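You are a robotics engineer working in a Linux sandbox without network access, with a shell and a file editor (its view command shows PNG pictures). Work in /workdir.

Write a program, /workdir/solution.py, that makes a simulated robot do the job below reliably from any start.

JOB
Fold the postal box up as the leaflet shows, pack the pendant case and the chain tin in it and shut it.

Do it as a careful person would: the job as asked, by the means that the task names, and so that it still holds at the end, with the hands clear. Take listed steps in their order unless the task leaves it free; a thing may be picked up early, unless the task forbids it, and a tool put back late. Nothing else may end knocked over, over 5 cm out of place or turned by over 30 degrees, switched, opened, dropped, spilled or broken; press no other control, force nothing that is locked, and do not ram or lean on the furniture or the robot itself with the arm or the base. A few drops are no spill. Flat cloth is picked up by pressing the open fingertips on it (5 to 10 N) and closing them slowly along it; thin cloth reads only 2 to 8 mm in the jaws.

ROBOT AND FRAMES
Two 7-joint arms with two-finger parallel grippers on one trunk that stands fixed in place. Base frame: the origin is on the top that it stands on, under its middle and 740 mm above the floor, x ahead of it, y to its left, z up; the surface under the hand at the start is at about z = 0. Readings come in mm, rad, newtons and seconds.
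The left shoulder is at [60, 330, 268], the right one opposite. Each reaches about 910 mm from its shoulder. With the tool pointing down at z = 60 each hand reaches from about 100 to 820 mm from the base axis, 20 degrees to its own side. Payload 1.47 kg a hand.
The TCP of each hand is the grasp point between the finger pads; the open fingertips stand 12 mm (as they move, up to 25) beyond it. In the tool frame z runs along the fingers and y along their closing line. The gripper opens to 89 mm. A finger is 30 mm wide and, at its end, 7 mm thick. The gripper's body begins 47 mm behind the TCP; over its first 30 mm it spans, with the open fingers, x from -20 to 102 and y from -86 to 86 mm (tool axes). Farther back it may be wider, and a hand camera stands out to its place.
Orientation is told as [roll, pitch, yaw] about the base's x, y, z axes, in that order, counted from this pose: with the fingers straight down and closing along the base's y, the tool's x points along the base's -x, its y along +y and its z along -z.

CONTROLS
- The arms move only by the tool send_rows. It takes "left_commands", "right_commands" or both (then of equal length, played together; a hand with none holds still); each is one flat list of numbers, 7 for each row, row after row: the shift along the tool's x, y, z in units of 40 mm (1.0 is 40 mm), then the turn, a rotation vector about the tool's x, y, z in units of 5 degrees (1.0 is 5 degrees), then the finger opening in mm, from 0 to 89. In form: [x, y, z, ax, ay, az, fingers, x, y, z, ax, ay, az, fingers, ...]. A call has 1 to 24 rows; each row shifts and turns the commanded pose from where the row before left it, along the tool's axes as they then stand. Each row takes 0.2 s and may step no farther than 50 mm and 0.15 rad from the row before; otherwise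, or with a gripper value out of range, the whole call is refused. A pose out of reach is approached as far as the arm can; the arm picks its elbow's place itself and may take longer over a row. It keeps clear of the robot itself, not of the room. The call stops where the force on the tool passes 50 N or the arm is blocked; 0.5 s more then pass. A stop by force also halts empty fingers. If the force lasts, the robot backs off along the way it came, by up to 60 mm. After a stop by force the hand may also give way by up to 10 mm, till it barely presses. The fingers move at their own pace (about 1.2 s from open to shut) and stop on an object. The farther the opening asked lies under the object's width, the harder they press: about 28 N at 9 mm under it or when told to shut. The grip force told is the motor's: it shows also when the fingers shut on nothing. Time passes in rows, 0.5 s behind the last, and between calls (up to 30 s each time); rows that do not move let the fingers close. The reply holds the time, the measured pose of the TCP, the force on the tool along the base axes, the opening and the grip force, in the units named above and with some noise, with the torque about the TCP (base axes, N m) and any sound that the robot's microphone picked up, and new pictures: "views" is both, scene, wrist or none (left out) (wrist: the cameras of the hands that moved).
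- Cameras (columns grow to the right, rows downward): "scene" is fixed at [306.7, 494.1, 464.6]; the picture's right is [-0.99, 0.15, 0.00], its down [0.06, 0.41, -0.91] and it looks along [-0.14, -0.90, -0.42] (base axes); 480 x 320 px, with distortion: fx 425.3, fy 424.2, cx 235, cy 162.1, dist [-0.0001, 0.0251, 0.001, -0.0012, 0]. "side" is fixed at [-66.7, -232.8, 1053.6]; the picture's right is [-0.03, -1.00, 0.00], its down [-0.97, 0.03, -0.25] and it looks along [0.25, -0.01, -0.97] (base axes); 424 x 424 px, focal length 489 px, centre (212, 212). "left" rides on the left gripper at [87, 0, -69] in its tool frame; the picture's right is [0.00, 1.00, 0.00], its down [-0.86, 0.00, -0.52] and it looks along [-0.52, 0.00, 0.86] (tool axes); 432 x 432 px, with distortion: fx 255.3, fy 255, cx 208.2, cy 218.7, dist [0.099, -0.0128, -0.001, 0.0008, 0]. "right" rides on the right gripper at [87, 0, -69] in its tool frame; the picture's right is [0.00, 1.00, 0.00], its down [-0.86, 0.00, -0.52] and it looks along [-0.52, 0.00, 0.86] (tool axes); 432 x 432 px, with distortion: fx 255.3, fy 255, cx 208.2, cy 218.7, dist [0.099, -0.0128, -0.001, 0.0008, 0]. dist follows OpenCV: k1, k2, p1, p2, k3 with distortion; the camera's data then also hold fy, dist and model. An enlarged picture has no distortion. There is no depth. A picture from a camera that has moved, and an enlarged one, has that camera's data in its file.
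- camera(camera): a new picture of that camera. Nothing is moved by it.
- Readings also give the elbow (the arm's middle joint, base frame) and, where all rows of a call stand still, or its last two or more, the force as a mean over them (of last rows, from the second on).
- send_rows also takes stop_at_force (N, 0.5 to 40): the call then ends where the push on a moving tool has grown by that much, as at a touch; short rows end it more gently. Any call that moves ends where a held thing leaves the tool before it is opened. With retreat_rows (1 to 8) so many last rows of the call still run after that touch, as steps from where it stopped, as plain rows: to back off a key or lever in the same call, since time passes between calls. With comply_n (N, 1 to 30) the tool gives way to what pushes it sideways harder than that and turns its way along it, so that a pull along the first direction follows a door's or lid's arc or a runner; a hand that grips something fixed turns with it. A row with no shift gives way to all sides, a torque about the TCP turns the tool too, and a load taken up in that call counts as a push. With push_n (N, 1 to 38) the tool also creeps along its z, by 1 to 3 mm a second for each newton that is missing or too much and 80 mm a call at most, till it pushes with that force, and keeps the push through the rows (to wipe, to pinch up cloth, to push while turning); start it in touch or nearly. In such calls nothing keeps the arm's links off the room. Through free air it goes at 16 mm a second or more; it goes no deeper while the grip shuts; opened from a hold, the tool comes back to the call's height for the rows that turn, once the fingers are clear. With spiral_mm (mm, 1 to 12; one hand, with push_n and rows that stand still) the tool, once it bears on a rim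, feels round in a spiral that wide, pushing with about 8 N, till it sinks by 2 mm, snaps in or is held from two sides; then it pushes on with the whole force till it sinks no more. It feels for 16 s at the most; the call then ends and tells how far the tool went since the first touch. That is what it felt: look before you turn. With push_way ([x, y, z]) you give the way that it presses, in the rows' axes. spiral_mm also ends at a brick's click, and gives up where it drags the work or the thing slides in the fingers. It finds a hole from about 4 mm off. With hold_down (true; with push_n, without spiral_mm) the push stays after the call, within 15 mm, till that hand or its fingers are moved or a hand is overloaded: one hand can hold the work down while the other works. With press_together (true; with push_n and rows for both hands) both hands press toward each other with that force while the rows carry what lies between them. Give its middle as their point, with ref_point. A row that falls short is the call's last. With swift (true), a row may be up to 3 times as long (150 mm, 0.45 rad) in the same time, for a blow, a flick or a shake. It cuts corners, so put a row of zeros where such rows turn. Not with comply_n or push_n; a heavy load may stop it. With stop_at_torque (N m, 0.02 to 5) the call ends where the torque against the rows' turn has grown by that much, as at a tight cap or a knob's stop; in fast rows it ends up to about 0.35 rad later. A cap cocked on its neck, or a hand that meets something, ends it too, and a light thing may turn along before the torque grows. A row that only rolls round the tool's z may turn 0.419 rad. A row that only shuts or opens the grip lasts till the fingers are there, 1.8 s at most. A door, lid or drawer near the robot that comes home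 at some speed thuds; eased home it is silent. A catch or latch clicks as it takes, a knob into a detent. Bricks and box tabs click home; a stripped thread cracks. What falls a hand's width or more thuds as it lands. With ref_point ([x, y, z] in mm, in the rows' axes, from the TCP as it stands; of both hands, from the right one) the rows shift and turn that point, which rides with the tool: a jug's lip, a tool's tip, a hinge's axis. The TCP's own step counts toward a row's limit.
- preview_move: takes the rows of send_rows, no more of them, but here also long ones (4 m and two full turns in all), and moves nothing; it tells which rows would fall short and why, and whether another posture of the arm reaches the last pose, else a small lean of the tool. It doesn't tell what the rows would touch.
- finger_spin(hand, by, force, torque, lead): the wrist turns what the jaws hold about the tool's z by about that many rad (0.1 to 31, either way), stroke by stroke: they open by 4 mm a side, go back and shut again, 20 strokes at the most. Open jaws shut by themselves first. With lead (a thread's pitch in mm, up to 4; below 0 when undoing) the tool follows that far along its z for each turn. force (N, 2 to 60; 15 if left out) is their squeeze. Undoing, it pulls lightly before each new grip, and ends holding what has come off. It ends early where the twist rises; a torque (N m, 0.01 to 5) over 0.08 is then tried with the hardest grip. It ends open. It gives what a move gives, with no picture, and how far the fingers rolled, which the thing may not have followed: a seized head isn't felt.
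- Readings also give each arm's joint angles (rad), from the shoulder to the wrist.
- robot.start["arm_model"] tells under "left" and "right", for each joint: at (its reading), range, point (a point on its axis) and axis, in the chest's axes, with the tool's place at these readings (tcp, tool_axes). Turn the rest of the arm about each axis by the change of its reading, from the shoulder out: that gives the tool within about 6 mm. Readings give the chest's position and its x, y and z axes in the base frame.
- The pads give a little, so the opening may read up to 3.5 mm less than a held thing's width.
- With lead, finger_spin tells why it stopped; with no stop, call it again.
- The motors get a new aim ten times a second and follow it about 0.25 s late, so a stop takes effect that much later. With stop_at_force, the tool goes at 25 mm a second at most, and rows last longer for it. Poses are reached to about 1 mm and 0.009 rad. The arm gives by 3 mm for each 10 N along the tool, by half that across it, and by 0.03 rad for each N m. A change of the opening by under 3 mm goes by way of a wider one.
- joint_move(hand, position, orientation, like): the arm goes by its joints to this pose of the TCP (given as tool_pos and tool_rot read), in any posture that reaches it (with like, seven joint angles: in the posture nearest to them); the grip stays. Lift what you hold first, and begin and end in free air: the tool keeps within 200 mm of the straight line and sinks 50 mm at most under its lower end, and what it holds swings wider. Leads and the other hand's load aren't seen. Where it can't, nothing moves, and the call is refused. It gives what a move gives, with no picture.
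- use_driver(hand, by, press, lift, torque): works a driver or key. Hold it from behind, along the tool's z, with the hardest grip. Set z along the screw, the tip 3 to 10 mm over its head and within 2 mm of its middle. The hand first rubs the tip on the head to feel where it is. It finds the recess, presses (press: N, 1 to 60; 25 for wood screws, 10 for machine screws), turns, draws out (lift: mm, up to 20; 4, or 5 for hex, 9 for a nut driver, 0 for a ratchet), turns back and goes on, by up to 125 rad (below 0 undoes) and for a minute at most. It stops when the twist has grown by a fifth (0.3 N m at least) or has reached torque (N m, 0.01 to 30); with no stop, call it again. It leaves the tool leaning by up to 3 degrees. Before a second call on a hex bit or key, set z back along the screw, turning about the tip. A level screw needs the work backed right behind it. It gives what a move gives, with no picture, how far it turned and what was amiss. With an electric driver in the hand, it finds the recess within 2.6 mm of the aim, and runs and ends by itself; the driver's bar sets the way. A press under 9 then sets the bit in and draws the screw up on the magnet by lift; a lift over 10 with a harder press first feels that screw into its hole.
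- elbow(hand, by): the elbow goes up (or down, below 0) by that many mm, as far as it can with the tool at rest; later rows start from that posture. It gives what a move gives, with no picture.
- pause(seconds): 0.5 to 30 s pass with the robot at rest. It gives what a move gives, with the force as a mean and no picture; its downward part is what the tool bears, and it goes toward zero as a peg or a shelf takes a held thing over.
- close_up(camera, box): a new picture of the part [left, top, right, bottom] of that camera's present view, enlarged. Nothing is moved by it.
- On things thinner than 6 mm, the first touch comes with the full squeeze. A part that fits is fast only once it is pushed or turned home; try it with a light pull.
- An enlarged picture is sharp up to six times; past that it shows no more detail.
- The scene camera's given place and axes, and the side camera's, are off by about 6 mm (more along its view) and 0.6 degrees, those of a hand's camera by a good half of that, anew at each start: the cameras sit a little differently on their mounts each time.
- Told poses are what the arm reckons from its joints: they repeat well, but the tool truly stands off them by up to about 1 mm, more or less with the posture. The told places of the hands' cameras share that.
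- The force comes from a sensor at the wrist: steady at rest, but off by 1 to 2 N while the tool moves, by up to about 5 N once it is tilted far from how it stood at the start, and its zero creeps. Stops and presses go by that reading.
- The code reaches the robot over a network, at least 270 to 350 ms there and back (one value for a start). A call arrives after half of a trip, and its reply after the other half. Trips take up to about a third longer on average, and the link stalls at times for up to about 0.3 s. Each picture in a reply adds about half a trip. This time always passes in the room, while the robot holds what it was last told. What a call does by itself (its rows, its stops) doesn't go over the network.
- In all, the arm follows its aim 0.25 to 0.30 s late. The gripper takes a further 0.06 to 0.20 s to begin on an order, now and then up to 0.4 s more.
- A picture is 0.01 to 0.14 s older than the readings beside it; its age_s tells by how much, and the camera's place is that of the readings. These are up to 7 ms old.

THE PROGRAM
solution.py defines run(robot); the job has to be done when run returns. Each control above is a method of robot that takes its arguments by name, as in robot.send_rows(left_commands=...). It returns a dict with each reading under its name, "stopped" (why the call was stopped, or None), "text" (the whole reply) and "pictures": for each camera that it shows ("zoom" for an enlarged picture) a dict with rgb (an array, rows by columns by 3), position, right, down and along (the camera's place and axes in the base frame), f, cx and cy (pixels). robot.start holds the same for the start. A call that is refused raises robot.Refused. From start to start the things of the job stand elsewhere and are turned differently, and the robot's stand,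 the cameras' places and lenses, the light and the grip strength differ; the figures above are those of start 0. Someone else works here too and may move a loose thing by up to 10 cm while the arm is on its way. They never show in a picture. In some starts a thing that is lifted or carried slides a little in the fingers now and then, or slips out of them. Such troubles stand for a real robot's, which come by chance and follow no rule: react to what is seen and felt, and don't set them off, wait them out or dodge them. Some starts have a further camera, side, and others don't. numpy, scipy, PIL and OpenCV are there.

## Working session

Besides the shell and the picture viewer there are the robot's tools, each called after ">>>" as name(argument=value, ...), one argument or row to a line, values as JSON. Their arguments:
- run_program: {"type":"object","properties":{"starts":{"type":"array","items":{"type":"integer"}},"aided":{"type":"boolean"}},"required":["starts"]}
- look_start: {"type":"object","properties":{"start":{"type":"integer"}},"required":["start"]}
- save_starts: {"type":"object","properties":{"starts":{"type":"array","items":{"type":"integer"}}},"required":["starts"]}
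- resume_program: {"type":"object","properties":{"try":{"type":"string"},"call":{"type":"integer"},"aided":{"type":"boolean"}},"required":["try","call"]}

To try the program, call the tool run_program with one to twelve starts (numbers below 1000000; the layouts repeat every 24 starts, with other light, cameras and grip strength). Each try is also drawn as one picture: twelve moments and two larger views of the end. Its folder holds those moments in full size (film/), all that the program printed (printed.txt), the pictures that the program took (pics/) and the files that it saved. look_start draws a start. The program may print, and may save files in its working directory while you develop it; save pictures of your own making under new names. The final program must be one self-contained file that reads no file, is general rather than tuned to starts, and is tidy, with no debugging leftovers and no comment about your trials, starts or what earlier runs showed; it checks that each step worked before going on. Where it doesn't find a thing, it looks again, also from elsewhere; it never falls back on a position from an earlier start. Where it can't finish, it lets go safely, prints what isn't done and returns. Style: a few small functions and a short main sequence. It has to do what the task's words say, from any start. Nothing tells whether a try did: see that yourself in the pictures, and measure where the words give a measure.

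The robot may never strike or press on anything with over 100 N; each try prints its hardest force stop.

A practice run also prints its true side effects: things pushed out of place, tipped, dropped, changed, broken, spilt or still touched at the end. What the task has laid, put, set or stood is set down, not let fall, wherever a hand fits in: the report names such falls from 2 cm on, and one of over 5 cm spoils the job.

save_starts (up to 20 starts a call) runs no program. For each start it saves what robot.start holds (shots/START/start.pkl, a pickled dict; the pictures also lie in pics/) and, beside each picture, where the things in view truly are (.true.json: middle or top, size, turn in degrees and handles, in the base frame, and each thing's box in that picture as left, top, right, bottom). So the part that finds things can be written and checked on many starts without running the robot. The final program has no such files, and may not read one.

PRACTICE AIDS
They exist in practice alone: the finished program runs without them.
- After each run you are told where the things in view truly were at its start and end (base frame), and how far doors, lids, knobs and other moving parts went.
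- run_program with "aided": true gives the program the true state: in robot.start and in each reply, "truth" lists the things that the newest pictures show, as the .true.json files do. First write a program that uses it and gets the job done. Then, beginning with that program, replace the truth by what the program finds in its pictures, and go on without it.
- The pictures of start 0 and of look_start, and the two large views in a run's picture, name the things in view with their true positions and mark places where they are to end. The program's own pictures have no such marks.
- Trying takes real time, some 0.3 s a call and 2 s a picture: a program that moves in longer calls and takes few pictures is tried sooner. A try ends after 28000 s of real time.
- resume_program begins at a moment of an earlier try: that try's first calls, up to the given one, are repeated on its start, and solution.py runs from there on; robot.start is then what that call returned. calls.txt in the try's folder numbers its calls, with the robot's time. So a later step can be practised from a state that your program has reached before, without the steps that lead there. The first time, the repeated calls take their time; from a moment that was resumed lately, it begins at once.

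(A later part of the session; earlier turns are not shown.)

View /workdir/runs/044_start8/film.png

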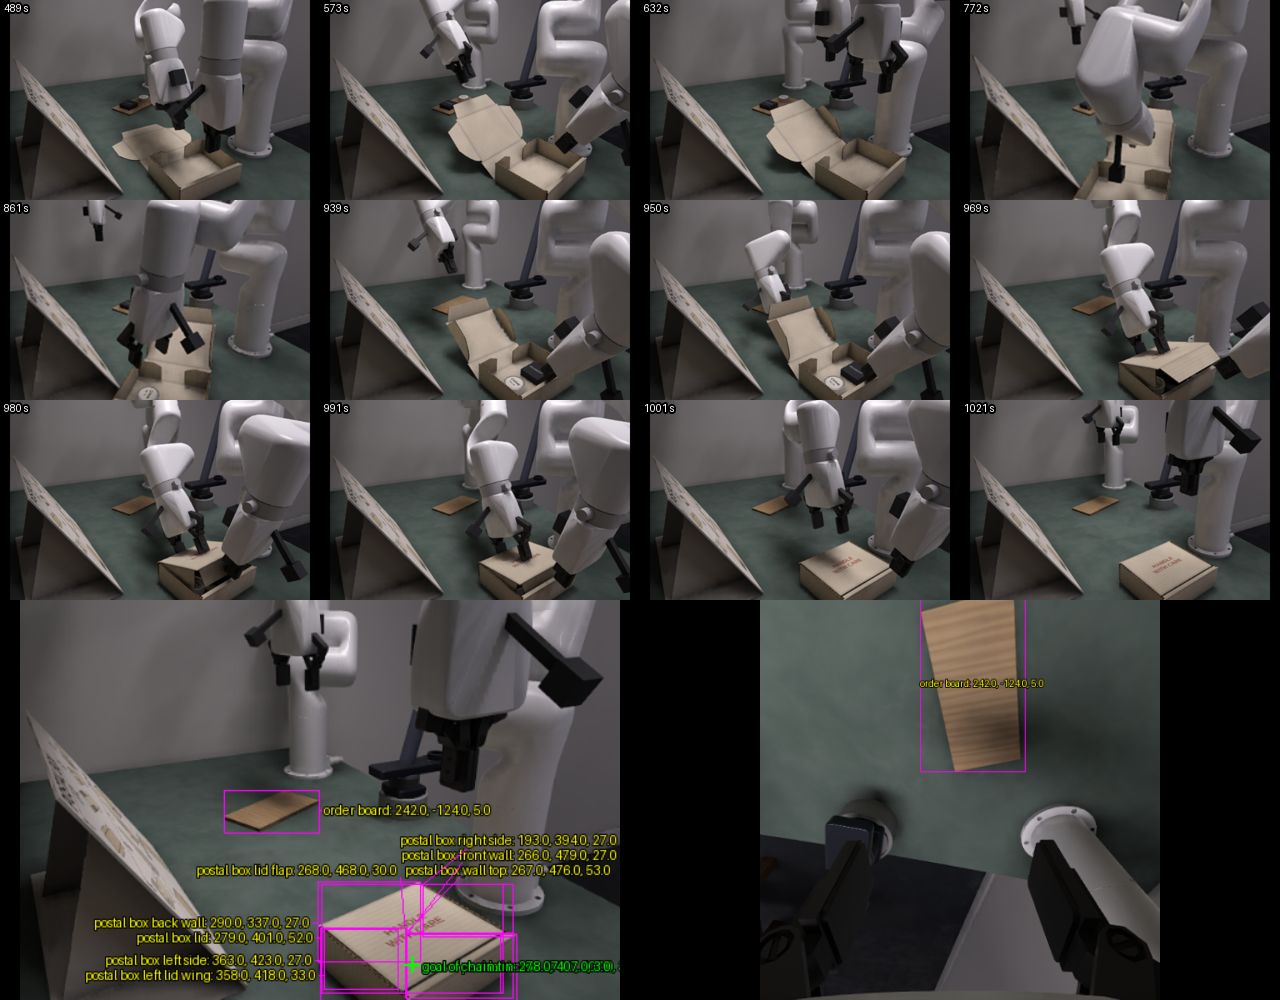

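```bash
cd /workdir; for r in 038_start5 038_start18 038_start23 039_start45; do echo == $r; grep -n -B3 -A1 '!! Upset' runs/$r/log.txt | grep -v LOOK | cut -c1-210 | sed -e 's/  */ /g' | head -12; grep SPOT runs/$r/log.txt | sed -e 's/array//g; s/  */ /g' | cut -c1-150 | tail -n +2; done; grep -l "STOP.*held" runs/03[6-9]*/log.txt | wc -l; cat o2.txt
```

```text
== 038_start5
376-#392 t767 se l [-133.9 -344. 22.2] F[ 0.2 -0.4 0.5] g77.6 e0 
377-#393 t770 se l [-134. -343.9 16.3] F[ 0.3 -0.5 0.6] g54.0 e0 
378-#394 t772 se l [-133.9 -343.4 77.4] F[ 0.1 -1. 0. ] g0.0 e1 STOP stopped in row 5 (left hand): the held thing left the tool; the commanded pose is now the measured one 
379:#394 t772 !! Upset stopped in row 5 (left hand): the held thing left the tool; the commanded pose is now the measured one
380-#395 t774 se l [-133.7 -343.4 115.6] F[ 0.2 -0.5 0.5] g0.0 e1 
#382 t751 SPOT ('pendant case', ([ 236., -252., 81.]), [227.0, -252.0, 19.0], 158.0) last None
#386 t756 SPOT ('pendant case', ([ 228., -252., 69.]), [227.0, -252.0, 19.0], 158.0) last [ 228. -252. 69.]
#405 t787 SPOT ('pendant case', ([ 228., -252., 63.]), [227.0, -251.0, 19.0], 156.0) last [ 228. -252. 63.]
#431 t827 SPOT ('chain tin', ([ 260., -164., 0.]), [262.0, -164.0, 18.0], 158.0) last None
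#436 t832 SPOT ('chain tin', ([ 260., -164., 0.]), [262.0, -164.0, 18.0], 158.0) last [ 260. -164. 0.]
== 038_start18
438-#459 t933 se l [-138. -240.2 21.1] F[-0.3 0.2 0.4] g72.8 e0 
439-#460 t935 se l [-138. -240.2 16. ] F[-0.4 0.3 0.6] g48.0 e0 
440-#461 t938 se l [-138.4 -239.8 78.9] F[-0.3 0.1 0.4] g0.0 e1 STOP stopped in row 5 (left hand): the held thing left the tool; the commanded pose is now the measured one 
441:#461 t938 !! Upset stopped in row 5 (left hand): the held thing left the tool; the commanded pose is now the measured one
442-#462 t940 se l [-138.7 -240.2 115. ] F[-0.4 0.2 0.2] g0.0 e1 
#421 t864 SPOT ('pendant case', ([ 228., -216., 9.]), [228.0, -221.0, 19.0], -169.0) last None
#427 t874 SPOT ('pendant case', ([ 232., -224., 9.]), [228.0, -221.0, 19.0], -169.0) last [ 232. -224. 9.]
#449 t918 SPOT ('chain tin', ([ 204., -128., 0.]), [210.0, -128.0, 18.0], -169.0) last None
#453 t922 SPOT ('chain tin', ([ 208., -128., 0.]), [210.0, -128.0, 18.0], -169.0) last [ 208. -128. 0.]
#472 t954 SPOT ('chain tin', ([ 208., -128., 0.]), [211.0, -120.0, 18.0], -171.0) last None
#477 t963 SPOT ('chain tin', ([ 208., -120., 0.]), [211.0, -120.0, 18.0], -171.0) last [ 208. -120. 0.]
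== 038_start23
368-#386 t762 se l [-337.8 225.3 15.7] F[ 0.1 -0.4 0.2] g48.0 e0 
369-#387 t763 se l [-337.9 225.4 79.5] F[-0. -0.3 -0.5] g48.0 e0 
370-#388 t766 jo l [-37.7 2. 83.5] F[-0. -0.3 -0.1] g0.0 e0 STOP stopped (left hand): the held thing left the tool; the commanded pose is now the measured one HEARD thud
371:#388 t766 !! Upset stopped (left hand): the held thing left the tool; the commanded pose is now the measured one
372-#389 t768 se l [-37.9 2.3 115.1] F[ 0.1 -0.4 -0.1] g0.0 e0 
#381 t753 SPOT ('chain tin', ([ 256., -280., 0.]), [253.0, -281.0, 18.0], 28.0) last [ 256. -280. 0.]
#395 t775 SPOT ('chain tin', ([ 256., -280., 0.]), [374.0, -35.0, 9.0], 105.0) last None
#400 t781 SPOT ('chain tin', None, [374.0, -35.0, 9.0], 105.0) last None
#405 t790 SPOT ('chain tin', None, [374.0, -35.0, 9.0], 105.0) last None
#410 t796 SPOT ('chain tin', ([372., -32., 0.]), [374.0, -35.0, 9.0], 105.0) last [372. -32. 0.]
#417 t805 SPOT ('chain tin', ([372., -32., 0.]), [374.0, -35.0, 9.0], 105.0) last None
#422 t813 SPOT ('chain tin', ([376., -36., 0.]), [374.0, -35.0, 9.0], 105.0) last [376. -36. 0.]
#448 t854 SPOT ('pendant case', ([ 212., -200., 24.]), [208.0, -199.0, 19.0], 28.0) last [ 212. -200. 24.]
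== 039_start45
486-#506 t1084 se r [ 77.9 -260.5 79.7] F[-0.3 -0.1 -1. ] g56.1 e1 
487-#507 t1086 jo l [ 73.9 164.6 258.5] F[-1.1 1.3 -0.5] g80.1 e375 
488-#508 t1089 jo r [ 53.1 -46.1 94.1] F[-1.7 -0.5 0.3] g0.0 e216 STOP stopped (right hand): the held thing left the tool; the commanded pose is now the measured one 
489:#508 t1089 !! Upset stopped (right hand): the held thing left the tool; the commanded pose is now the measured one
--
506-#525 t1112 se r [ 75.2 -348.7 24.3] F[-0.8 -0.2 -0.7] g72.8 e1 
507-#526 t1115 se r [ 73.5 -349.1 20.4] F[-0.7 -0.5 -0.5] g48.0 e0 
508-#527 t1117 se r [ 72.9 -349.4 78.1] F[-0.5 -0.1 -0.7] g0.0 e1 STOP stopped in row 4 (right hand): the held thing left the tool; the commanded pose is now the measured one 
509:#527 t1117 !! Upset stopped in row 4 (right hand): the held thing left the tool; the commanded pose is now the measured one
510-#528 t1119 se r [ 72.7 -349.6 115.1] F[-0.7 -0.1 -0.6] g0.0 e0 
#492 t1058 SPOT ('pendant case', ([212., -80., 81.]), [215.0, -76.0, 19.0], -15.0) last None
#498 t1068 SPOT ('pendant case', ([216., -80., 81.]), [215.0, -76.0, 19.0], -15.0) last [216. -80. 81.]
#514 t1096 SPOT ('pendant case', ([244., -4., 51.]), [242.0, -7.0, 15.0], -34.0) last [244. -4. 51.]
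#521 t1105 SPOT ('chain tin', ([ 188., -164., 0.]), [191.0, -167.0, 18.0], -15.0) last [ 188. -164. 0.]
#534 t1125 SPOT ('pendant case', ([240., -8., 51.]), [242.0, -7.0, 15.0], -34.0) last [240. -8. 51.]
#554 t1157 SPOT ('chain tin', ([ 188., -164., 0.]), [188.0, -164.0, 18.0], -12.0) last [ 188. -164. 0.]
23
```

```bash
cd /workdir; cat o2.txt | tail -40; wc -l src/*.py; ps aux | grep dry2 | head
```

```text
  190 src/1_arm.py
   77 src/2_box.py
  170 src/3_see.py
  164 src/4_room.py
  437 src/5_steps.py
  289 src/6_plan.py
  172 src/7_drive.py
   96 src/8_route.py
  341 src/9_job.py
 1936 total
agent     9904  0.0  0.0   4320  2668 ?        S    07:44   0:00 grep dry2
```

```bash
cd /workdir; cat src/1_arm.py src/2_box.py
```

```text
"""Folds a postal box, packs the pendant case and the chain tin in it, and shuts it.

The hand cameras map the table and follow the box. Each fold is written once, in the frame of the
box, and is first sketched against the map to choose the hands and a place where both have room.
Lengths are in mm and forces in N; angles are in degrees, except those of the joints.
"""
import copy
import heapq
from collections import namedtuple
from functools import lru_cache, partial
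from itertools import product

import cv2
import numpy as np
from scipy import ndimage, sparse
from scipy.sparse.csgraph import dijkstra
from scipy.spatial.transform import Rotation

HANDS = ("left", "right")
OTHER = {"left": "right", "right": "left"}
UP = np.array([0.0, 0.0, 1.0])


class Failure(Exception):
    """The job cannot go on."""


class Upset(Exception):
    """A step met something unforeseen and has to begin anew."""


# ---------------------------------------------------------------- geometry

def sin(angle):
    return np.sin(np.radians(angle))


def cos(angle):
    return np.cos(np.radians(angle))


def heading(angle):
    """Level unit vector at this angle from x."""
    return np.array([cos(angle), sin(angle), 0.0])


def unit(vectors):
    return vectors / np.maximum(np.linalg.norm(vectors, axis=-1, keepdims=True), 1e-9)


def turn(axis, angle):
    """Rotation matrices about one axis by one or many angles."""
    cross = np.cross(np.eye(3), axis)
    angle = np.asarray(angle, float)[..., None, None]
    return np.eye(3) + sin(angle) * cross + (1 - cos(angle)) * (cross @ cross)


def to_base(place, points):
    """Points of a frame at place (x, y, yaw) in the base frame; either may be many."""
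    place = np.asarray(place, float)
    shift = place * [1, 1, 0]
    return points @ np.swapaxes(turn(UP, place[..., 2]), -1, -2) + shift[..., None, :]


def tool(camera, lean=0.0, toward=0.0):
    """Axes of a tool that points down, camera to one heading, its body leaning toward another."""
    upright = np.stack([heading(camera), heading(camera - 90), -UP], axis=1)
    return turn(heading(toward + 90), lean) @ upright


def tip_length(grip):
    """How far the fingertips stand beyond the TCP at this opening."""
    return np.interp(grip, [0, 20, 30, 45, 60, 70, 80, 89], [24.6, 25.4, 25, 23.8, 21, 18.8, 15.8, 12.4])


class Pose(namedtuple("Pose", "tip axes grip load", defaults=(0.0, (0.0, 0.0, 0.0)))):
    """Where the fingertips are, the tool's axes, the opening, and the force that the tool bears."""

    @property
    def tcp(self):
        return self.tip - self.axes[..., 2] * tip_length(self.grip)

    def moved(self, shift):
        return self._replace(tip=self.tip + shift, load=np.zeros(3))

    def bearing(self, load):
        return self._replace(load=np.asarray(load, float))

    def opened(self, grip):
        shift = self.axes[..., 2] * (tip_length(grip) - tip_length(self.grip))
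        return self._replace(tip=self.tip + shift, grip=grip)

    def seen_from(self, place):
        """This pose of a frame at place (one or many) in the base frame."""
        spin = turn(UP, np.asarray(place, float)[..., 2])
        tip = to_base(place, np.asarray(self.tip, float)[None])[..., 0, :]
        return Pose(tip, spin @ self.axes, self.grip, spin @ self.load)


# ---------------------------------------------------------------- kinematics

SHOULDER = {"left": np.array([60.0, 330.0, 268.0]), "right": np.array([60.0, -330.0, 268.0])}
SENSE = {"left": np.array([-1, 1, -1, 1, -1, 1, -1]), "right": np.ones(7)}
LINKS = np.array([[0, 0, 0], [0, 0, 293], [52.5, 0, 0], [-77.5, 0, 342.5], [0, 0, 0], [-76, 0, 97], [0, 0, 150]])
JOINT_AXES = np.eye(3)[[2, 1, 2, 1, 2, 1, 2]]
JOINT_GIVE = np.array([0.5, 0.9, 1.5, 1.1, 0.8, 1.6, 0.0]) * 1e-6
TOOL_FLIP = np.diag([-1.0, -1.0, 1.0])
TOOL_DOWN = np.diag([-1.0, 1.0, -1.0])

# Balls that cover the arm: link, centre (mirrored in y) and radius.
ARM_BALLS = [(0, 0, 62, -5, 54), (1, 0, 60, 70, 52), (1, 0, 0, 150, 52), (2, 0, 0, -80, 50), (2, 48, 46, -5, 50),
             (3, -40, 52, 50, 45), (3, -72, 22, 105, 45), (3, -77, 0, 160, 43), (4, 0, 0, -125, 43),
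             (4, 0, 22, -70, 40), (4, 0, 40, -8, 45), (5, -35, 0, 0, 47), (5, -76, 0, 0, 44), (5, -76, 0, 50, 43)]
ARM_BALLS = np.array(sorted({(k, x, side * y, z, r) for k, x, y, z, r in ARM_BALLS for side in (1, -1)}))
ARM_PARTS = len(ARM_BALLS)
UPPER_ARM = int((ARM_BALLS[:, 0] < 2).sum())


def hand_balls(grip):
    """Balls that cover the gripper and its camera, in the tool frame."""
    half, tip = grip / 2, tip_length(grip)
    pairs = [(0, half + 2, tip - 15, 16), (0, half + 10, tip - 42, 18), (0, max(33, half + 22), -40, 21),
             (11, 27, -70, 28), (-11, 27, -70, 28)]
    singles = [(0, 0, -105, 42), (0, 0, -140, 42), (-38, 0, -100, 23), (58, 0, -102, 18), (91, 0, -80, 26)]
    return np.array([(x, side * y, z, r) for x, y, z, r in pairs for side in (1, -1)] + singles)


def hand_at(pose):
    balls = hand_balls(pose.grip)
    return pose.tcp + balls[:, :3] @ pose.axes.T, balls[:, 3]


def link_frames(hand, joints):
    """Origin and axes of each link, and last of the tool, for one or many postures."""
    angles = np.degrees(joints) * SENSE[hand]
    origin, axes, frames = np.broadcast_to(SHOULDER[hand], angles.shape[:-1] + (3,)), np.eye(3), []
    for k in range(7):
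        axes = axes @ turn(JOINT_AXES[k], angles[..., k])
        frames.append((origin, axes))
        origin = origin + axes @ LINKS[k]
    return frames + [(origin, axes @ TOOL_FLIP)]


def body(hand, joints, grip):
    """Centres and radii of the balls that cover an arm and its hand."""
    groups = [ARM_BALLS[ARM_BALLS[:, 0] == k, 1:] for k in range(7)] + [hand_balls(grip)]
    centres = [origin[..., None, :] + balls[:, :3] @ np.swapaxes(axes, -1, -2)
               for (origin, axes), balls in zip(link_frames(hand, joints), groups)]
    return np.concatenate(centres, axis=-2), np.concatenate(groups)[:, 3]


def gaps_between(one, other):
    """Gap between each ball of one body and each of another."""
    (a, a_size), (b, b_size) = one, other
    square = (a * a).sum(-1)[..., None] + (b * b).sum(-1)[..., None, :] - 2 * a @ np.swapaxes(b, -1, -2)
    return np.sqrt(np.maximum(square, 0)) - a_size[:, None] - b_size


def solve(hand, pose):
    """Joints that reach a pose (one or many) with the elbow up, and how many rad they have to spare."""
    upper, lower = np.hypot(52.5, 293), np.hypot(77.5, 342.5)
    along = pose.axes[..., 2]
    hub = pose.tcp - 247 * along - SHOULDER[hand]
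    forearm = unit(hub * [1, 1, 0])
    for _ in range(10):
        offset = unit(forearm - along * (forearm * along).sum(-1, keepdims=True))
        x, y, z = np.moveaxis(hub - 76 * offset, -1, 0)
        stretch = (x * x + y * y + z * z - upper ** 2 - lower ** 2) / (2 * upper * lower)
        bend = np.arccos(np.clip(stretch, -1, 1))
        q1 = np.arctan2(y, x)
        q2 = np.arctan2(np.hypot(x, y), z) - np.arctan2(lower * np.sin(bend), upper + lower * np.cos(bend)) - 0.1773
        q4 = bend + 0.3998
        forearm = np.stack([np.sin(q2 + q4) * np.cos(q1), np.sin(q2 + q4) * np.sin(q1), np.cos(q2 + q4)], -1)
    elbow_axis = np.stack([-np.sin(q1), np.cos(q1), 0 * q1], -1)
    wrist_axis = unit(np.cross(forearm, along))
    q5 = np.arctan2((np.cross(elbow_axis, wrist_axis) * forearm).sum(-1), (elbow_axis * wrist_axis).sum(-1))
    q6 = np.arccos(np.clip((forearm * along).sum(-1), -1, 1))
    q7 = np.arctan2(-(pose.axes[..., 0] * wrist_axis).sum(-1), (pose.axes[..., 0] * offset).sum(-1))
    settled = np.where((offset * np.cross(along, wrist_axis)).sum(-1) > 0.9998, 1, -1)
    inward = q1 * SENSE[hand][0]
    spare = np.min([2.4 + inward, 1.85 - inward, 3.1 - q4, bend - 0.4, 1.7 - abs(q5), q6 - 0.27, 2.85 - abs(q7), settled], axis=0)
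    return np.stack([q1, q2, 0 * q1, q4, q5, q6, q7], -1) * SENSE[hand], spare


def compliance(hand, joints):
    """How many mm the fingertips give for each N."""
    *frames, (tcp, axes) = link_frames(hand, joints)
    tip = tcp + 25 * axes[:, 2]
    arms = np.array([np.cross(frame @ axis, tip - origin) for (origin, frame), axis in zip(frames, JOINT_AXES)])
    return 0.12 * np.eye(3) + 0.16 * np.outer(axes[:, 2], axes[:, 2]) + arms.T * JOINT_GIVE @ arms
# ---------------------------------------------------------------- the box

# The box frame stands under the middle of the floor, x to the right side and y toward the lid.
# A panel hangs on its parent by a crease that lies `start` from that middle toward the heading `out`.
Panel = namedtuple("Panel", "parent out start outline")
CARD = 3.0
WALL_TOP = 54.6


def mirrored(half):
    return half + [(-x, y) for x, y in half[::-1]]


def cut_out():
    """The panels of the flat blank, each after its parent."""
    panels = {
        "floor": Panel(None, -90, -71.6, mirrored([(86.5, -71.6), (86.5, 71.6)])),
        "front wall": Panel("floor", -90, 71.6, mirrored([(88, -71.6), (88, -123.2)])),
        "wall top": Panel("front wall", -90, 123.2, mirrored([(84, -123.2), (84, -130)])),
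        "inner wall": Panel("wall top", -90, 130, mirrored([(84, -130), (81.5, -179)])),
        "back wall": Panel("floor", 90, 71.6, mirrored([(86.5, 71.6), (86.5, 122.6)])),
        "lid": Panel("back wall", 90, 122.6, mirrored([(82.5, 122.6), (82.5, 255.7)])),
        "flap": Panel("lid", 90, 255.7, mirrored([(77.5, 255.7), (65.5, 298.5)])),
    }
    side = np.array([(86.5, -68.5), (138, -68.5), (138, 68.5), (86.5, 68.5)])
    ear = np.array([(89.8, 68.3), (136, 68.3), (136, 107), (126, 127), (89.8, 127)])
    wing = np.array([(82, 128), (98, 135), (112, 152), (125, 174), (125, 231), (82, 247.5)])
    for name, across, out in (("right", 1, 0), ("left", -1, 180)):
        panels[f"{name} side"] = Panel("floor", out, 86.5, side * [across, 1])
        panels[f"{name} front ear"] = Panel(f"{name} side", -90, 68.3, ear * [across, -1])
        panels[f"{name} back ear"] = Panel(f"{name} side", 90, 68.3, ear * [across, 1])
        panels[f"{name} wing"] = Panel("lid", out, 82, wing * [across, 1])
    return panels


PANELS = cut_out()


def fold(angles):
    """For each panel, the rotation and shift that take it from the flat blank to these fold angles."""
    moves = {None: (np.eye(3), np.zeros(3))}
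    for name, panel in PANELS.items():
        spin, shift = moves[panel.parent]
        own = turn(heading(panel.out - 90), angles.get(name, 0.0))
        crease = heading(panel.out) * panel.start + UP * CARD / 2
        moves[name] = spin @ own, shift + spin @ (crease - own @ crease)
    return moves


@lru_cache(None)
def flat_rim(name, spacing):
    """Corners of a flat panel in its mid plane, and points along its rim with their directions."""
    corners = np.array([(x, y, CARD / 2) for x, y in PANELS[name].outline])
    points, directions = [], []
    for start, end in zip(corners, np.roll(corners, -1, axis=0)):
        count = int(np.ceil(np.linalg.norm(end - start) / spacing))
        points += [start + (end - start) * (k + 0.5) / count for k in range(count)]
        directions += [unit(end - start)] * count
    return corners, np.array(points), np.array(directions)


def shape(angles, spacing=8):
    """The folded box: corners by panel, and rim points with their directions and panel normals."""
    moves, corners, points, directions, normals = fold(angles), [], [], [], []
    for name in PANELS:
        (spin, shift), (flat_corners, rim, along) = moves[name], flat_rim(name, spacing)
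        corners.append(flat_corners @ spin.T + shift)
        points.append(rim @ spin.T + shift)
        directions.append(along @ spin.T)
        normals.append(np.tile(spin[:, 2], (len(rim), 1)))
    return corners, np.vstack(points), np.vstack(directions), np.vstack(normals)


def box_points(angles):
    """A few hundred points that outline the folded box."""
    corners, rim, _, _ = shape(angles, 30)
    return np.vstack(corners + [rim])
```

```bash
cd /workdir; cat src/3_see.py src/4_room.py
```

```text
# ---------------------------------------------------------------- pictures

def chroma(rgb):
    """Log of red over green, log of blue over green, and log of green."""
    red, green, blue = np.moveaxis(np.log(cv2.GaussianBlur(rgb, (0, 0), 1.0) + 1), -1, 0)
    return np.stack([red - green, blue - green, green], axis=-1)


def table_colour(pictures):
    """The colour that one camera gives to the green table."""
    colours = np.vstack([chroma(p["rgb"].astype(np.float32))[::3, ::3].reshape(-1, 3) for p in pictures])
    colours = colours[colours[:, 2] > 3.9]
    greenness = -colours[:, :2].mean(axis=1)
    return np.median(colours[greenness > np.percentile(greenness, 92) - 0.03], axis=0)


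class View:
    """A picture without distortion, sorted by colour against the table's green."""

    def __init__(self, camera, picture, table, mount):
        self.camera, self.mount = camera, mount
        self.lens = np.array([[picture["f"], 0, picture["cx"]], [0, picture.get("fy", picture["f"]), picture["cy"]], [0, 0, 1]])
        self.position = np.array(picture["position"], float)
        self.axes = np.stack([picture[key] for key in ("right", "down", "along")], axis=1)
        rgb = cv2.undistort(picture["rgb"].astype(np.float32), self.lens, np.array(picture.get("dist", [0.0] * 5), float))
        red, blue, light = np.moveaxis(chroma(rgb) - [table[0], table[1], 0], -1, 0)
        self.seen = ndimage.binary_erosion(rgb.max(axis=-1) > 0, iterations=3)
        burnt = rgb[..., 0] > 240
        self.table = self.seen & (abs(red) < 0.07) & (abs(blue) < 0.07) & (light > 3.1) & ~burnt
        light = light - (np.median(light[self.table]) if self.table.sum() > 3000 else table[2])
        self.card = self.seen & (red > 0.11) & ((abs(red - blue - 0.27) < 0.1) & (light > -0.4) | burnt)
        self.wood = self.seen & (abs(red - blue - 0.52) < 0.14) & (light > -0.4)
        self.white = self.seen & (red > 0.06) & (red - blue < 0.2) & (light > 0.35) & ~burnt
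        self.black = self.seen & (red > 0.06) & (blue > 0.085) & (light < 0.15)
        self.dark = ndimage.binary_closing(self.black | self.seen & (light < -0.5) & ~self.table, iterations=3)
        self.bright = ndimage.binary_closing(self.seen & (red > 0.06) & (light > 0.1) & ~self.wood, iterations=4)
        self.gaudy = self.seen & (red - blue > 1.0) & (light > -0.5)
        self.grey = self.seen & (light > -0.4) & (blue < 0.09)
        self.warmth = cv2.GaussianBlur(rgb[..., 0] * np.exp(-table[0]) - rgb[..., 1], (0, 0), 0.7).astype(np.float32)

    def placed(self, mount=None):
        """Position and axes of the camera with its mount's error (mm and degrees) taken out."""
        mount = self.mount if mount is None else mount
        return self.position + self.axes @ mount[:3], self.axes @ Rotation.from_rotvec(np.radians(mount[3:])).as_matrix()

    def project(self, points, mount=None):
        position, axes = self.placed(mount)
        local = (points - position) @ axes
        return local[..., :2] / np.maximum(local[..., 2:], 10) * np.diag(self.lens)[:2] + self.lens[:2, 2]

    def on_level(self, pixels, height):
        """Where the rays through these pixels meet a level plane."""
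        position, axes = self.placed()
        rays = np.c_[pixels, np.ones(len(pixels))] @ np.linalg.inv(self.lens).T @ axes.T
        return position + rays * (height - position[2]) / np.minimum(rays[:, 2:], -1e-3)


def sample(image, pixels):
    """The image at these pixels, 0 outside it."""
    pixels = np.clip(pixels, -9, 9999).astype(np.float32)
    return cv2.remap(image.astype(np.float32), pixels[..., 0], pixels[..., 1], cv2.INTER_LINEAR)


def silhouette(view, place, corners):
    mask = np.zeros(view.table.shape, np.uint8)
    for panel in corners:
        cv2.fillPoly(mask, [np.round(view.project(to_base(place, panel)) * 16).astype(np.int32)], 1, shift=4)
    return mask


def outline(view, place, angles):
    """The rim points on the box's outline in a view: their numbers, pixels and outward directions,
    half the card's thickness there in pixels, and the pixels to a mm."""
    corners, points, directions, normals = shape(angles)
    pixels, ahead, face = (view.project(to_base(place, points + step)) for step in (0, directions, normals * CARD / 2))
    outward = unit(ahead - pixels)[:, ::-1] * [1, -1]
    covered = sample(silhouette(view, place, corners), pixels[:, None] + outward[:, None] * np.c_[[-5, -2.5, 2.5, 5]])
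    outward *= np.sign(covered[:, 1] - covered[:, 2])[:, None]
    chosen = np.flatnonzero(abs(covered @ [1, 1, -1, -1]) > 1.7)
    half = abs(((face - pixels) * outward).sum(axis=1))
    scale = view.lens[0, 0] / np.linalg.norm(to_base(place, points) - view.position, axis=1)
    return chosen, pixels[chosen], outward[chosen], half[chosen], scale[chosen]


def find_edges(view, place, angles, reach):
    """Rim points that show against the table: their numbers, the pixels where the card's mid plane
    ends in the picture, and the outward directions there. Looks `reach` mm to either side."""
    chosen, pixels, outward, half, scale = outline(view, place, angles)
    if len(chosen) == 0:
        return chosen, pixels, outward
    steps = np.arange(-int(reach * scale.max()) - 6, int(reach * scale.max()) + 7)
    line = pixels[:, None] + outward[:, None] * (half[:, None] + steps)[..., None]
    warmth = sample(view.warmth, line)
    fall = warmth[:, 2:-4] - warmth[:, 4:-2]
    allowed = sample(view.card, line)[:, :-6] * sample(view.table, line)[:, 6:] > 0.3
    allowed &= abs(steps[3:-3]) <= reach * scale[:, None] + 1
    best = np.argmax((fall * allowed / (1 + abs(steps[3:-3]) / 20))[:, 1:-1], axis=1) + 1
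    before, peak, after = (fall[np.arange(len(best)), best + k] for k in (-1, 0, 1))
    found = allowed[np.arange(len(best)), best] & (peak > 4) & (peak >= np.maximum(before, after))
    offset = steps[best + 3] + 0.5 * (after - before) / np.maximum(2 * peak - before - after, 1e-3)
    return chosen[found], (pixels + outward * offset[:, None])[found], outward[found]


def agreement(views, place, angles):
    """How many points of the box's outline the views bear out, and how many they speak against."""
    good = bad = 0
    for view in views:
        chosen, pixels, outward, half, scale = outline(view, place, angles)
        if len(chosen):
            across = pixels[:, None] + outward[:, None] * (half[:, None] + (2 + 2 * scale[:, None]) * [-1, 1])[..., None]
            card, table = sample(view.card, across) > 0.5, sample(view.table, across) > 0.5
            good, bad = good + (card[:, 0] & table[:, 1]).sum(), bad + (table[:, 0] | card.all(axis=1)).sum()
    return good, bad


def gauge(views, place, angles, names):
    """The angles, with those of some folds changed so that the least table lies inside the box's outline
    and the least card outside it."""

    def misfit(trial):
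        corners = shape({**angles, **trial}, 300)[0]
        change = sum(abs(angle - angles.get(name, 0)) for name, angle in trial.items())
        return 6 * change + sum(np.where(silhouette(view, place, corners), view.table, view.card).sum() for view in views)

    choices = [[angles.get(name, 0), *range(-70 if "ear" in name else 0, 101, 10)] for name in names]
    return {**angles, **min((dict(zip(names, values)) for values in product(*choices)), key=misfit)}


class Tracker:
    """Fits the box to the hand cameras' views, and learns the errors of their mounts on the way."""

    def __init__(self):
        self.mounts = np.zeros(12)
        self.certainty = np.diag(np.tile([2.2, 2.2, 5.0, 0.3, 0.3, 0.3], 2) ** -2.0)

    def mount(self, camera):
        return self.mounts.reshape(2, 6)[HANDS.index(camera)] if camera in HANDS else np.zeros(6)

    @staticmethod
    def residuals(state, angles, loose, views, edges):
        points = to_base(state[12:15], shape({**angles, **dict(zip(loose, state[15:]))})[1])
        mounts = dict(zip(HANDS, state[:12].reshape(2, 6)))
        return np.concatenate([((view.project(points[chosen], mounts[view.camera]) - pixels) * outward).sum(axis=1)
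                               for view, (chosen, pixels, outward) in zip(views, edges)])

    def fit(self, views, place, angles, loose=(), reaches=(16, 10, 6, 3, 3), learn=False):
        """The place, the angles (those in `loose` may change) and how far off the place may be."""
        prior = np.r_[self.mounts, place, [angles.get(name, 0.0) for name in loose]]
        weight = np.diag(np.r_[np.zeros(12), np.r_[40, 40, 15, [12.0] * len(loose)] ** -2.0])
        weight[:12, :12] = self.certainty
        state = prior.copy()
        for reach in reaches:
            now = {**angles, **dict(zip(loose, state[15:]))}
            for view in views:
                view.mount = state[:12].reshape(2, 6)[HANDS.index(view.camera)].copy()
            edges = [find_edges(view, state[12:15], now, reach) for view in views]
            errors = self.residuals(state, angles, loose, views, edges)
            slopes = np.array([self.residuals(state + 0.1 * step, angles, loose, views, edges) - errors
                               for step in np.eye(len(state))]).T / 0.1
            change = np.zeros(len(state))
            for width in (reach, reach / 2, reach / 4):
                trust = 0.15 / (1 + ((errors + slopes @ change) / width) ** 2) ** 2
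                total = weight + slopes.T * trust @ slopes
                change = np.linalg.solve(total, weight @ (prior - state) - slopes.T * trust @ errors)
            state += change
        spread = np.linalg.inv(total)
        if learn:
            self.mounts[:], self.certainty = state[:12], np.linalg.inv(spread[:12, :12])
        doubt = np.sqrt(np.diag(spread)[12:15] @ [1, 1, 4])
        return state[12:15], {**angles, **dict(zip(loose, state[15:]))}, doubt
# ---------------------------------------------------------------- the room

CELL = 4.0
CORNER = np.array([-400.0, -900.0])
GRID = np.stack(np.meshgrid(np.arange(290) * CELL + CORNER[0], np.arange(450) * CELL + CORNER[1], 0, indexing="ij"), -1)[:, :, 0]
# The robot's own columns and camera pole, as rods with two ends and a radius.
FIXTURES = np.array([(60, 330, 0, 60, 330, 270, 62), (60, -330, 0, 60, -330, 270, 62), (0, 0, 0, 0, 0, 50, 54),
                     (-100, 0, 90, 48, 0, 90, 40), (0, 0, 110, -138, 0, 690, 26)], float)
BOARD = np.array([(-50, -95, 9), (50, -95, 9), (50, 95, 9), (-50, 95, 9)], float)
SHELF_EDGE, SHELF_HEIGHT = 415.0, 600.0


def cells(points):
    index = np.clip(np.round((points[..., :2] - CORNER) / CELL).astype(int), 0, np.array(GRID.shape[:2]) - 1)
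    return index[..., 0], index[..., 1]


def footprint(polygons, place):
    mask = np.zeros(GRID.shape[:2], np.uint8)
    for polygon in polygons:
        cv2.fillPoly(mask, [np.stack(cells(to_base(place, polygon))[::-1], -1).astype(np.int32)], 1)
    return mask > 0


def distance_from(mask):
    """For each cell, how far it lies outside the mask; negative inside it."""
    if not mask.any():
        return np.full(mask.shape, 999.0)
    return CELL * np.where(mask, 0.5 - ndimage.distance_transform_edt(mask), ndimage.distance_transform_edt(~mask) - 0.5)


def large_patches(mask, size):
    """The patches of a mask that cover more than a square of this size."""
    patches = ndimage.label(mask)[0]
    return mask & (np.bincount(patches.ravel())[patches] * CELL ** 2 > size ** 2)


def hull(mask):
    """The convex hull of a mask's large patches."""
    corners = cv2.convexHull(np.argwhere(large_patches(ndimage.binary_opening(mask, iterations=2), 150))[:, ::-1].astype(np.int32))
    return cv2.fillConvexPoly(np.zeros(mask.shape, np.uint8), corners, 1) > 0


def votes(views, kind, height=0.0):
    """For each cell, how many views show this kind of colour at this height."""
    total = np.zeros(GRID.shape[:2])
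    for view in views:
        points = GRID + UP * height
        near = np.linalg.norm(points - view.position, axis=-1) < 2.7 * (view.position[2] - height)
        total += near * (sample(getattr(view, kind), view.project(points)) > 0.5)
    return total


def search(evidence, polygons, yaws, rim=0, allowed=True):
    """The place at which these polygons cover the most evidence, and the mean evidence there,
    less that of a rim so many cells wide round them. Only the allowed cells count as places."""
    best = (None, -np.inf)
    half = int(max(np.linalg.norm(polygon[:, :2], axis=1).max() for polygon in polygons) / CELL) + rim + 2
    for yaw in yaws:
        inside = np.zeros((2 * half + 1,) * 2, np.uint8)
        for polygon in polygons:
            cv2.fillPoly(inside, [np.round(to_base((0, 0, yaw), polygon)[:, 1::-1] / CELL + half).astype(np.int32)], 1)
        pattern = inside / inside.sum()
        if rim:
            away = ndimage.distance_transform_edt(inside == 0)
            around = (away > 1.5) & (away <= rim + 1)
            pattern -= around / around.sum()
        score = cv2.filter2D(evidence.astype(np.float32), -1, pattern, borderType=cv2.BORDER_CONSTANT) * allowed
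        if score.max() > best[1]:
            best = np.r_[GRID[np.unravel_index(score.argmax(), score.shape)][:2], yaw], score.max()
    return best


def search_box(views, angles, yaws):
    """A rough place of the box anywhere on the table, or None."""
    evidence = np.where(votes(views, "table") > 0, -1.0, np.minimum(votes(views, "card") - 0.5 * votes(views, "white"), 2) / 2)
    place, score = search(evidence, [panel for panel in shape(angles)[0] if panel[:, 2].max() < 30], yaws, rim=8 if angles else 0)
    return place if score > 0.3 else None


def search_board(views):
    """The place of the wooden board that the things lie on, or None."""
    evidence = np.where(votes(views, "table", 9) > 0, -1.0, np.minimum(votes(views, "wood", 9), 1))
    place, score = search(evidence, [BOARD], range(0, 180, 3))
    return place if score > 0.25 else None


# A thing shows as a patch of one shade, whose middle lies at about one level whether it is on the board or not.
Thing = namedtuple("Thing", "name width shade level outline yaws slot")
THINGS = [Thing("pendant case", 54, "dark", 15, np.array([37 * heading(a) for a in range(45, 360, 90)]), range(0, 90, 3), 1),
          Thing("chain tin", 49, "bright", 24, np.array([23 * heading(a) for a in range(0, 360, 15)]), [0], -1)]


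def search_thing(views, thing, allowed):
    """The place of a thing among the allowed cells, as the view that shows it best has it, or None."""
    bare = votes(views, "table", thing.level) + votes(views, "wood", thing.level) > 0
    allowed = allowed & ~ndimage.binary_erosion(bare, iterations=2)
    place, score = max((search(votes([view], thing.shade, thing.level), [thing.outline], thing.yaws, 4, allowed) for view in views),
                       key=lambda found: found[1])
    return place if score > 0.84 else None


def fixture_gap(points):
    gap = np.inf
    for rod in FIXTURES:
        span, offset = rod[3:6] - rod[:3], points - rod[:3]
        offset -= np.clip(offset @ span / (span @ span), 0, 1)[..., None] * span
        gap = np.minimum(gap, np.sqrt((offset * offset).sum(-1)) - rod[6])
    return gap


class Room:
    """Where the table bears, and how far each place is from what stands on or around it."""

    def __init__(self, views, box_cover, board):
        table = votes(views, "table") > 0
        self.support = -distance_from(hull(table))
        table |= ndimage.binary_dilation(box_cover, iterations=3) & (votes(views, "card") > 0) | (fixture_gap(GRID) < 45)
        on_board = footprint([BOARD], board) if board is not None else np.zeros_like(table)
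        table = ndimage.binary_closing(table | ndimage.binary_dilation(on_board, iterations=4), iterations=2)
        drop = ~table & (votes(views, "black") > votes(views, "grey"))
        abreast, x = table[abs(GRID[:, 0, 0] - 80) < 60].mean(axis=0) > 0.5, GRID[..., 0]
        beyond = abreast & (np.cumsum(table[::-1], axis=0)[::-1] == 0)
        drop |= beyond & (drop[beyond].mean() > 0.4)
        behind_robot = (fixture_gap(GRID) < 140) & (-150 < x) & (x < 60) & (votes(views, "gaudy") == 0)
        free = table | drop | behind_robot | ndimage.binary_dilation(box_cover, iterations=2)
        taken = ~ndimage.binary_closing(free, iterations=2)
        large = large_patches(taken, 220)
        self.fixed = [(80.0, distance_from(taken & ~large)), (280.0, distance_from(large)),
                      (999.0, distance_from(large & ~(abreast & (x < 60))))]
        self.loose = [(30.0, distance_from(on_board))]

    def with_loose(self, *obstacles):
        """This room with other loose things in it, each given as a height and a mask."""
        room = copy.copy(self)
        room.loose = [(height, distance_from(mask)) for height, mask in obstacles]
        return room

    def things_gap(self, points):
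        index, gap = cells(points), np.inf
        for height, away in self.fixed + self.loose:
            beside, over = away[index], points[..., 2] - height
            gap = np.minimum(gap, np.where((beside > 0) & (over > 0), np.hypot(beside, over), np.maximum(beside, over)))
        return gap

    def arm_gap(self, hand, balls):
        """Least gap between an arm (in one or many postures) and the room."""
        centres, radii = balls[0][..., UPPER_ARM:, :], balls[1][UPPER_ARM:]
        shelf = np.hypot(np.maximum(SHELF_EDGE - centres[..., 0], 0), np.maximum(SHELF_HEIGHT - centres[..., 2], 0))
        shoulder = np.linalg.norm(centres - SHOULDER[OTHER[hand]], axis=-1) - 115
        return (np.min([self.things_gap(centres), fixture_gap(centres), shelf, shoulder], axis=0) - radii).min(axis=-1)

    def box_gap(self, places, angles):
        """Least gap between the box (at one or many places) and the room; flat card slips under the robot."""
        outline = box_points(angles)
        points = to_base(places, outline)
        gap = self.things_gap(points).min(axis=-1)
        if (outline[:, 2] > 5).any():
            gap = np.minimum(gap, fixture_gap(points[..., outline[:, 2] > 5, :]).min(axis=-1))
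        return gap

    def bearing(self, places, points):
        """How far inside the table's edge the outermost of these points of the box frame lies."""
        return self.support[cells(to_base(places, np.array(points, float)))].min(axis=-1)
```

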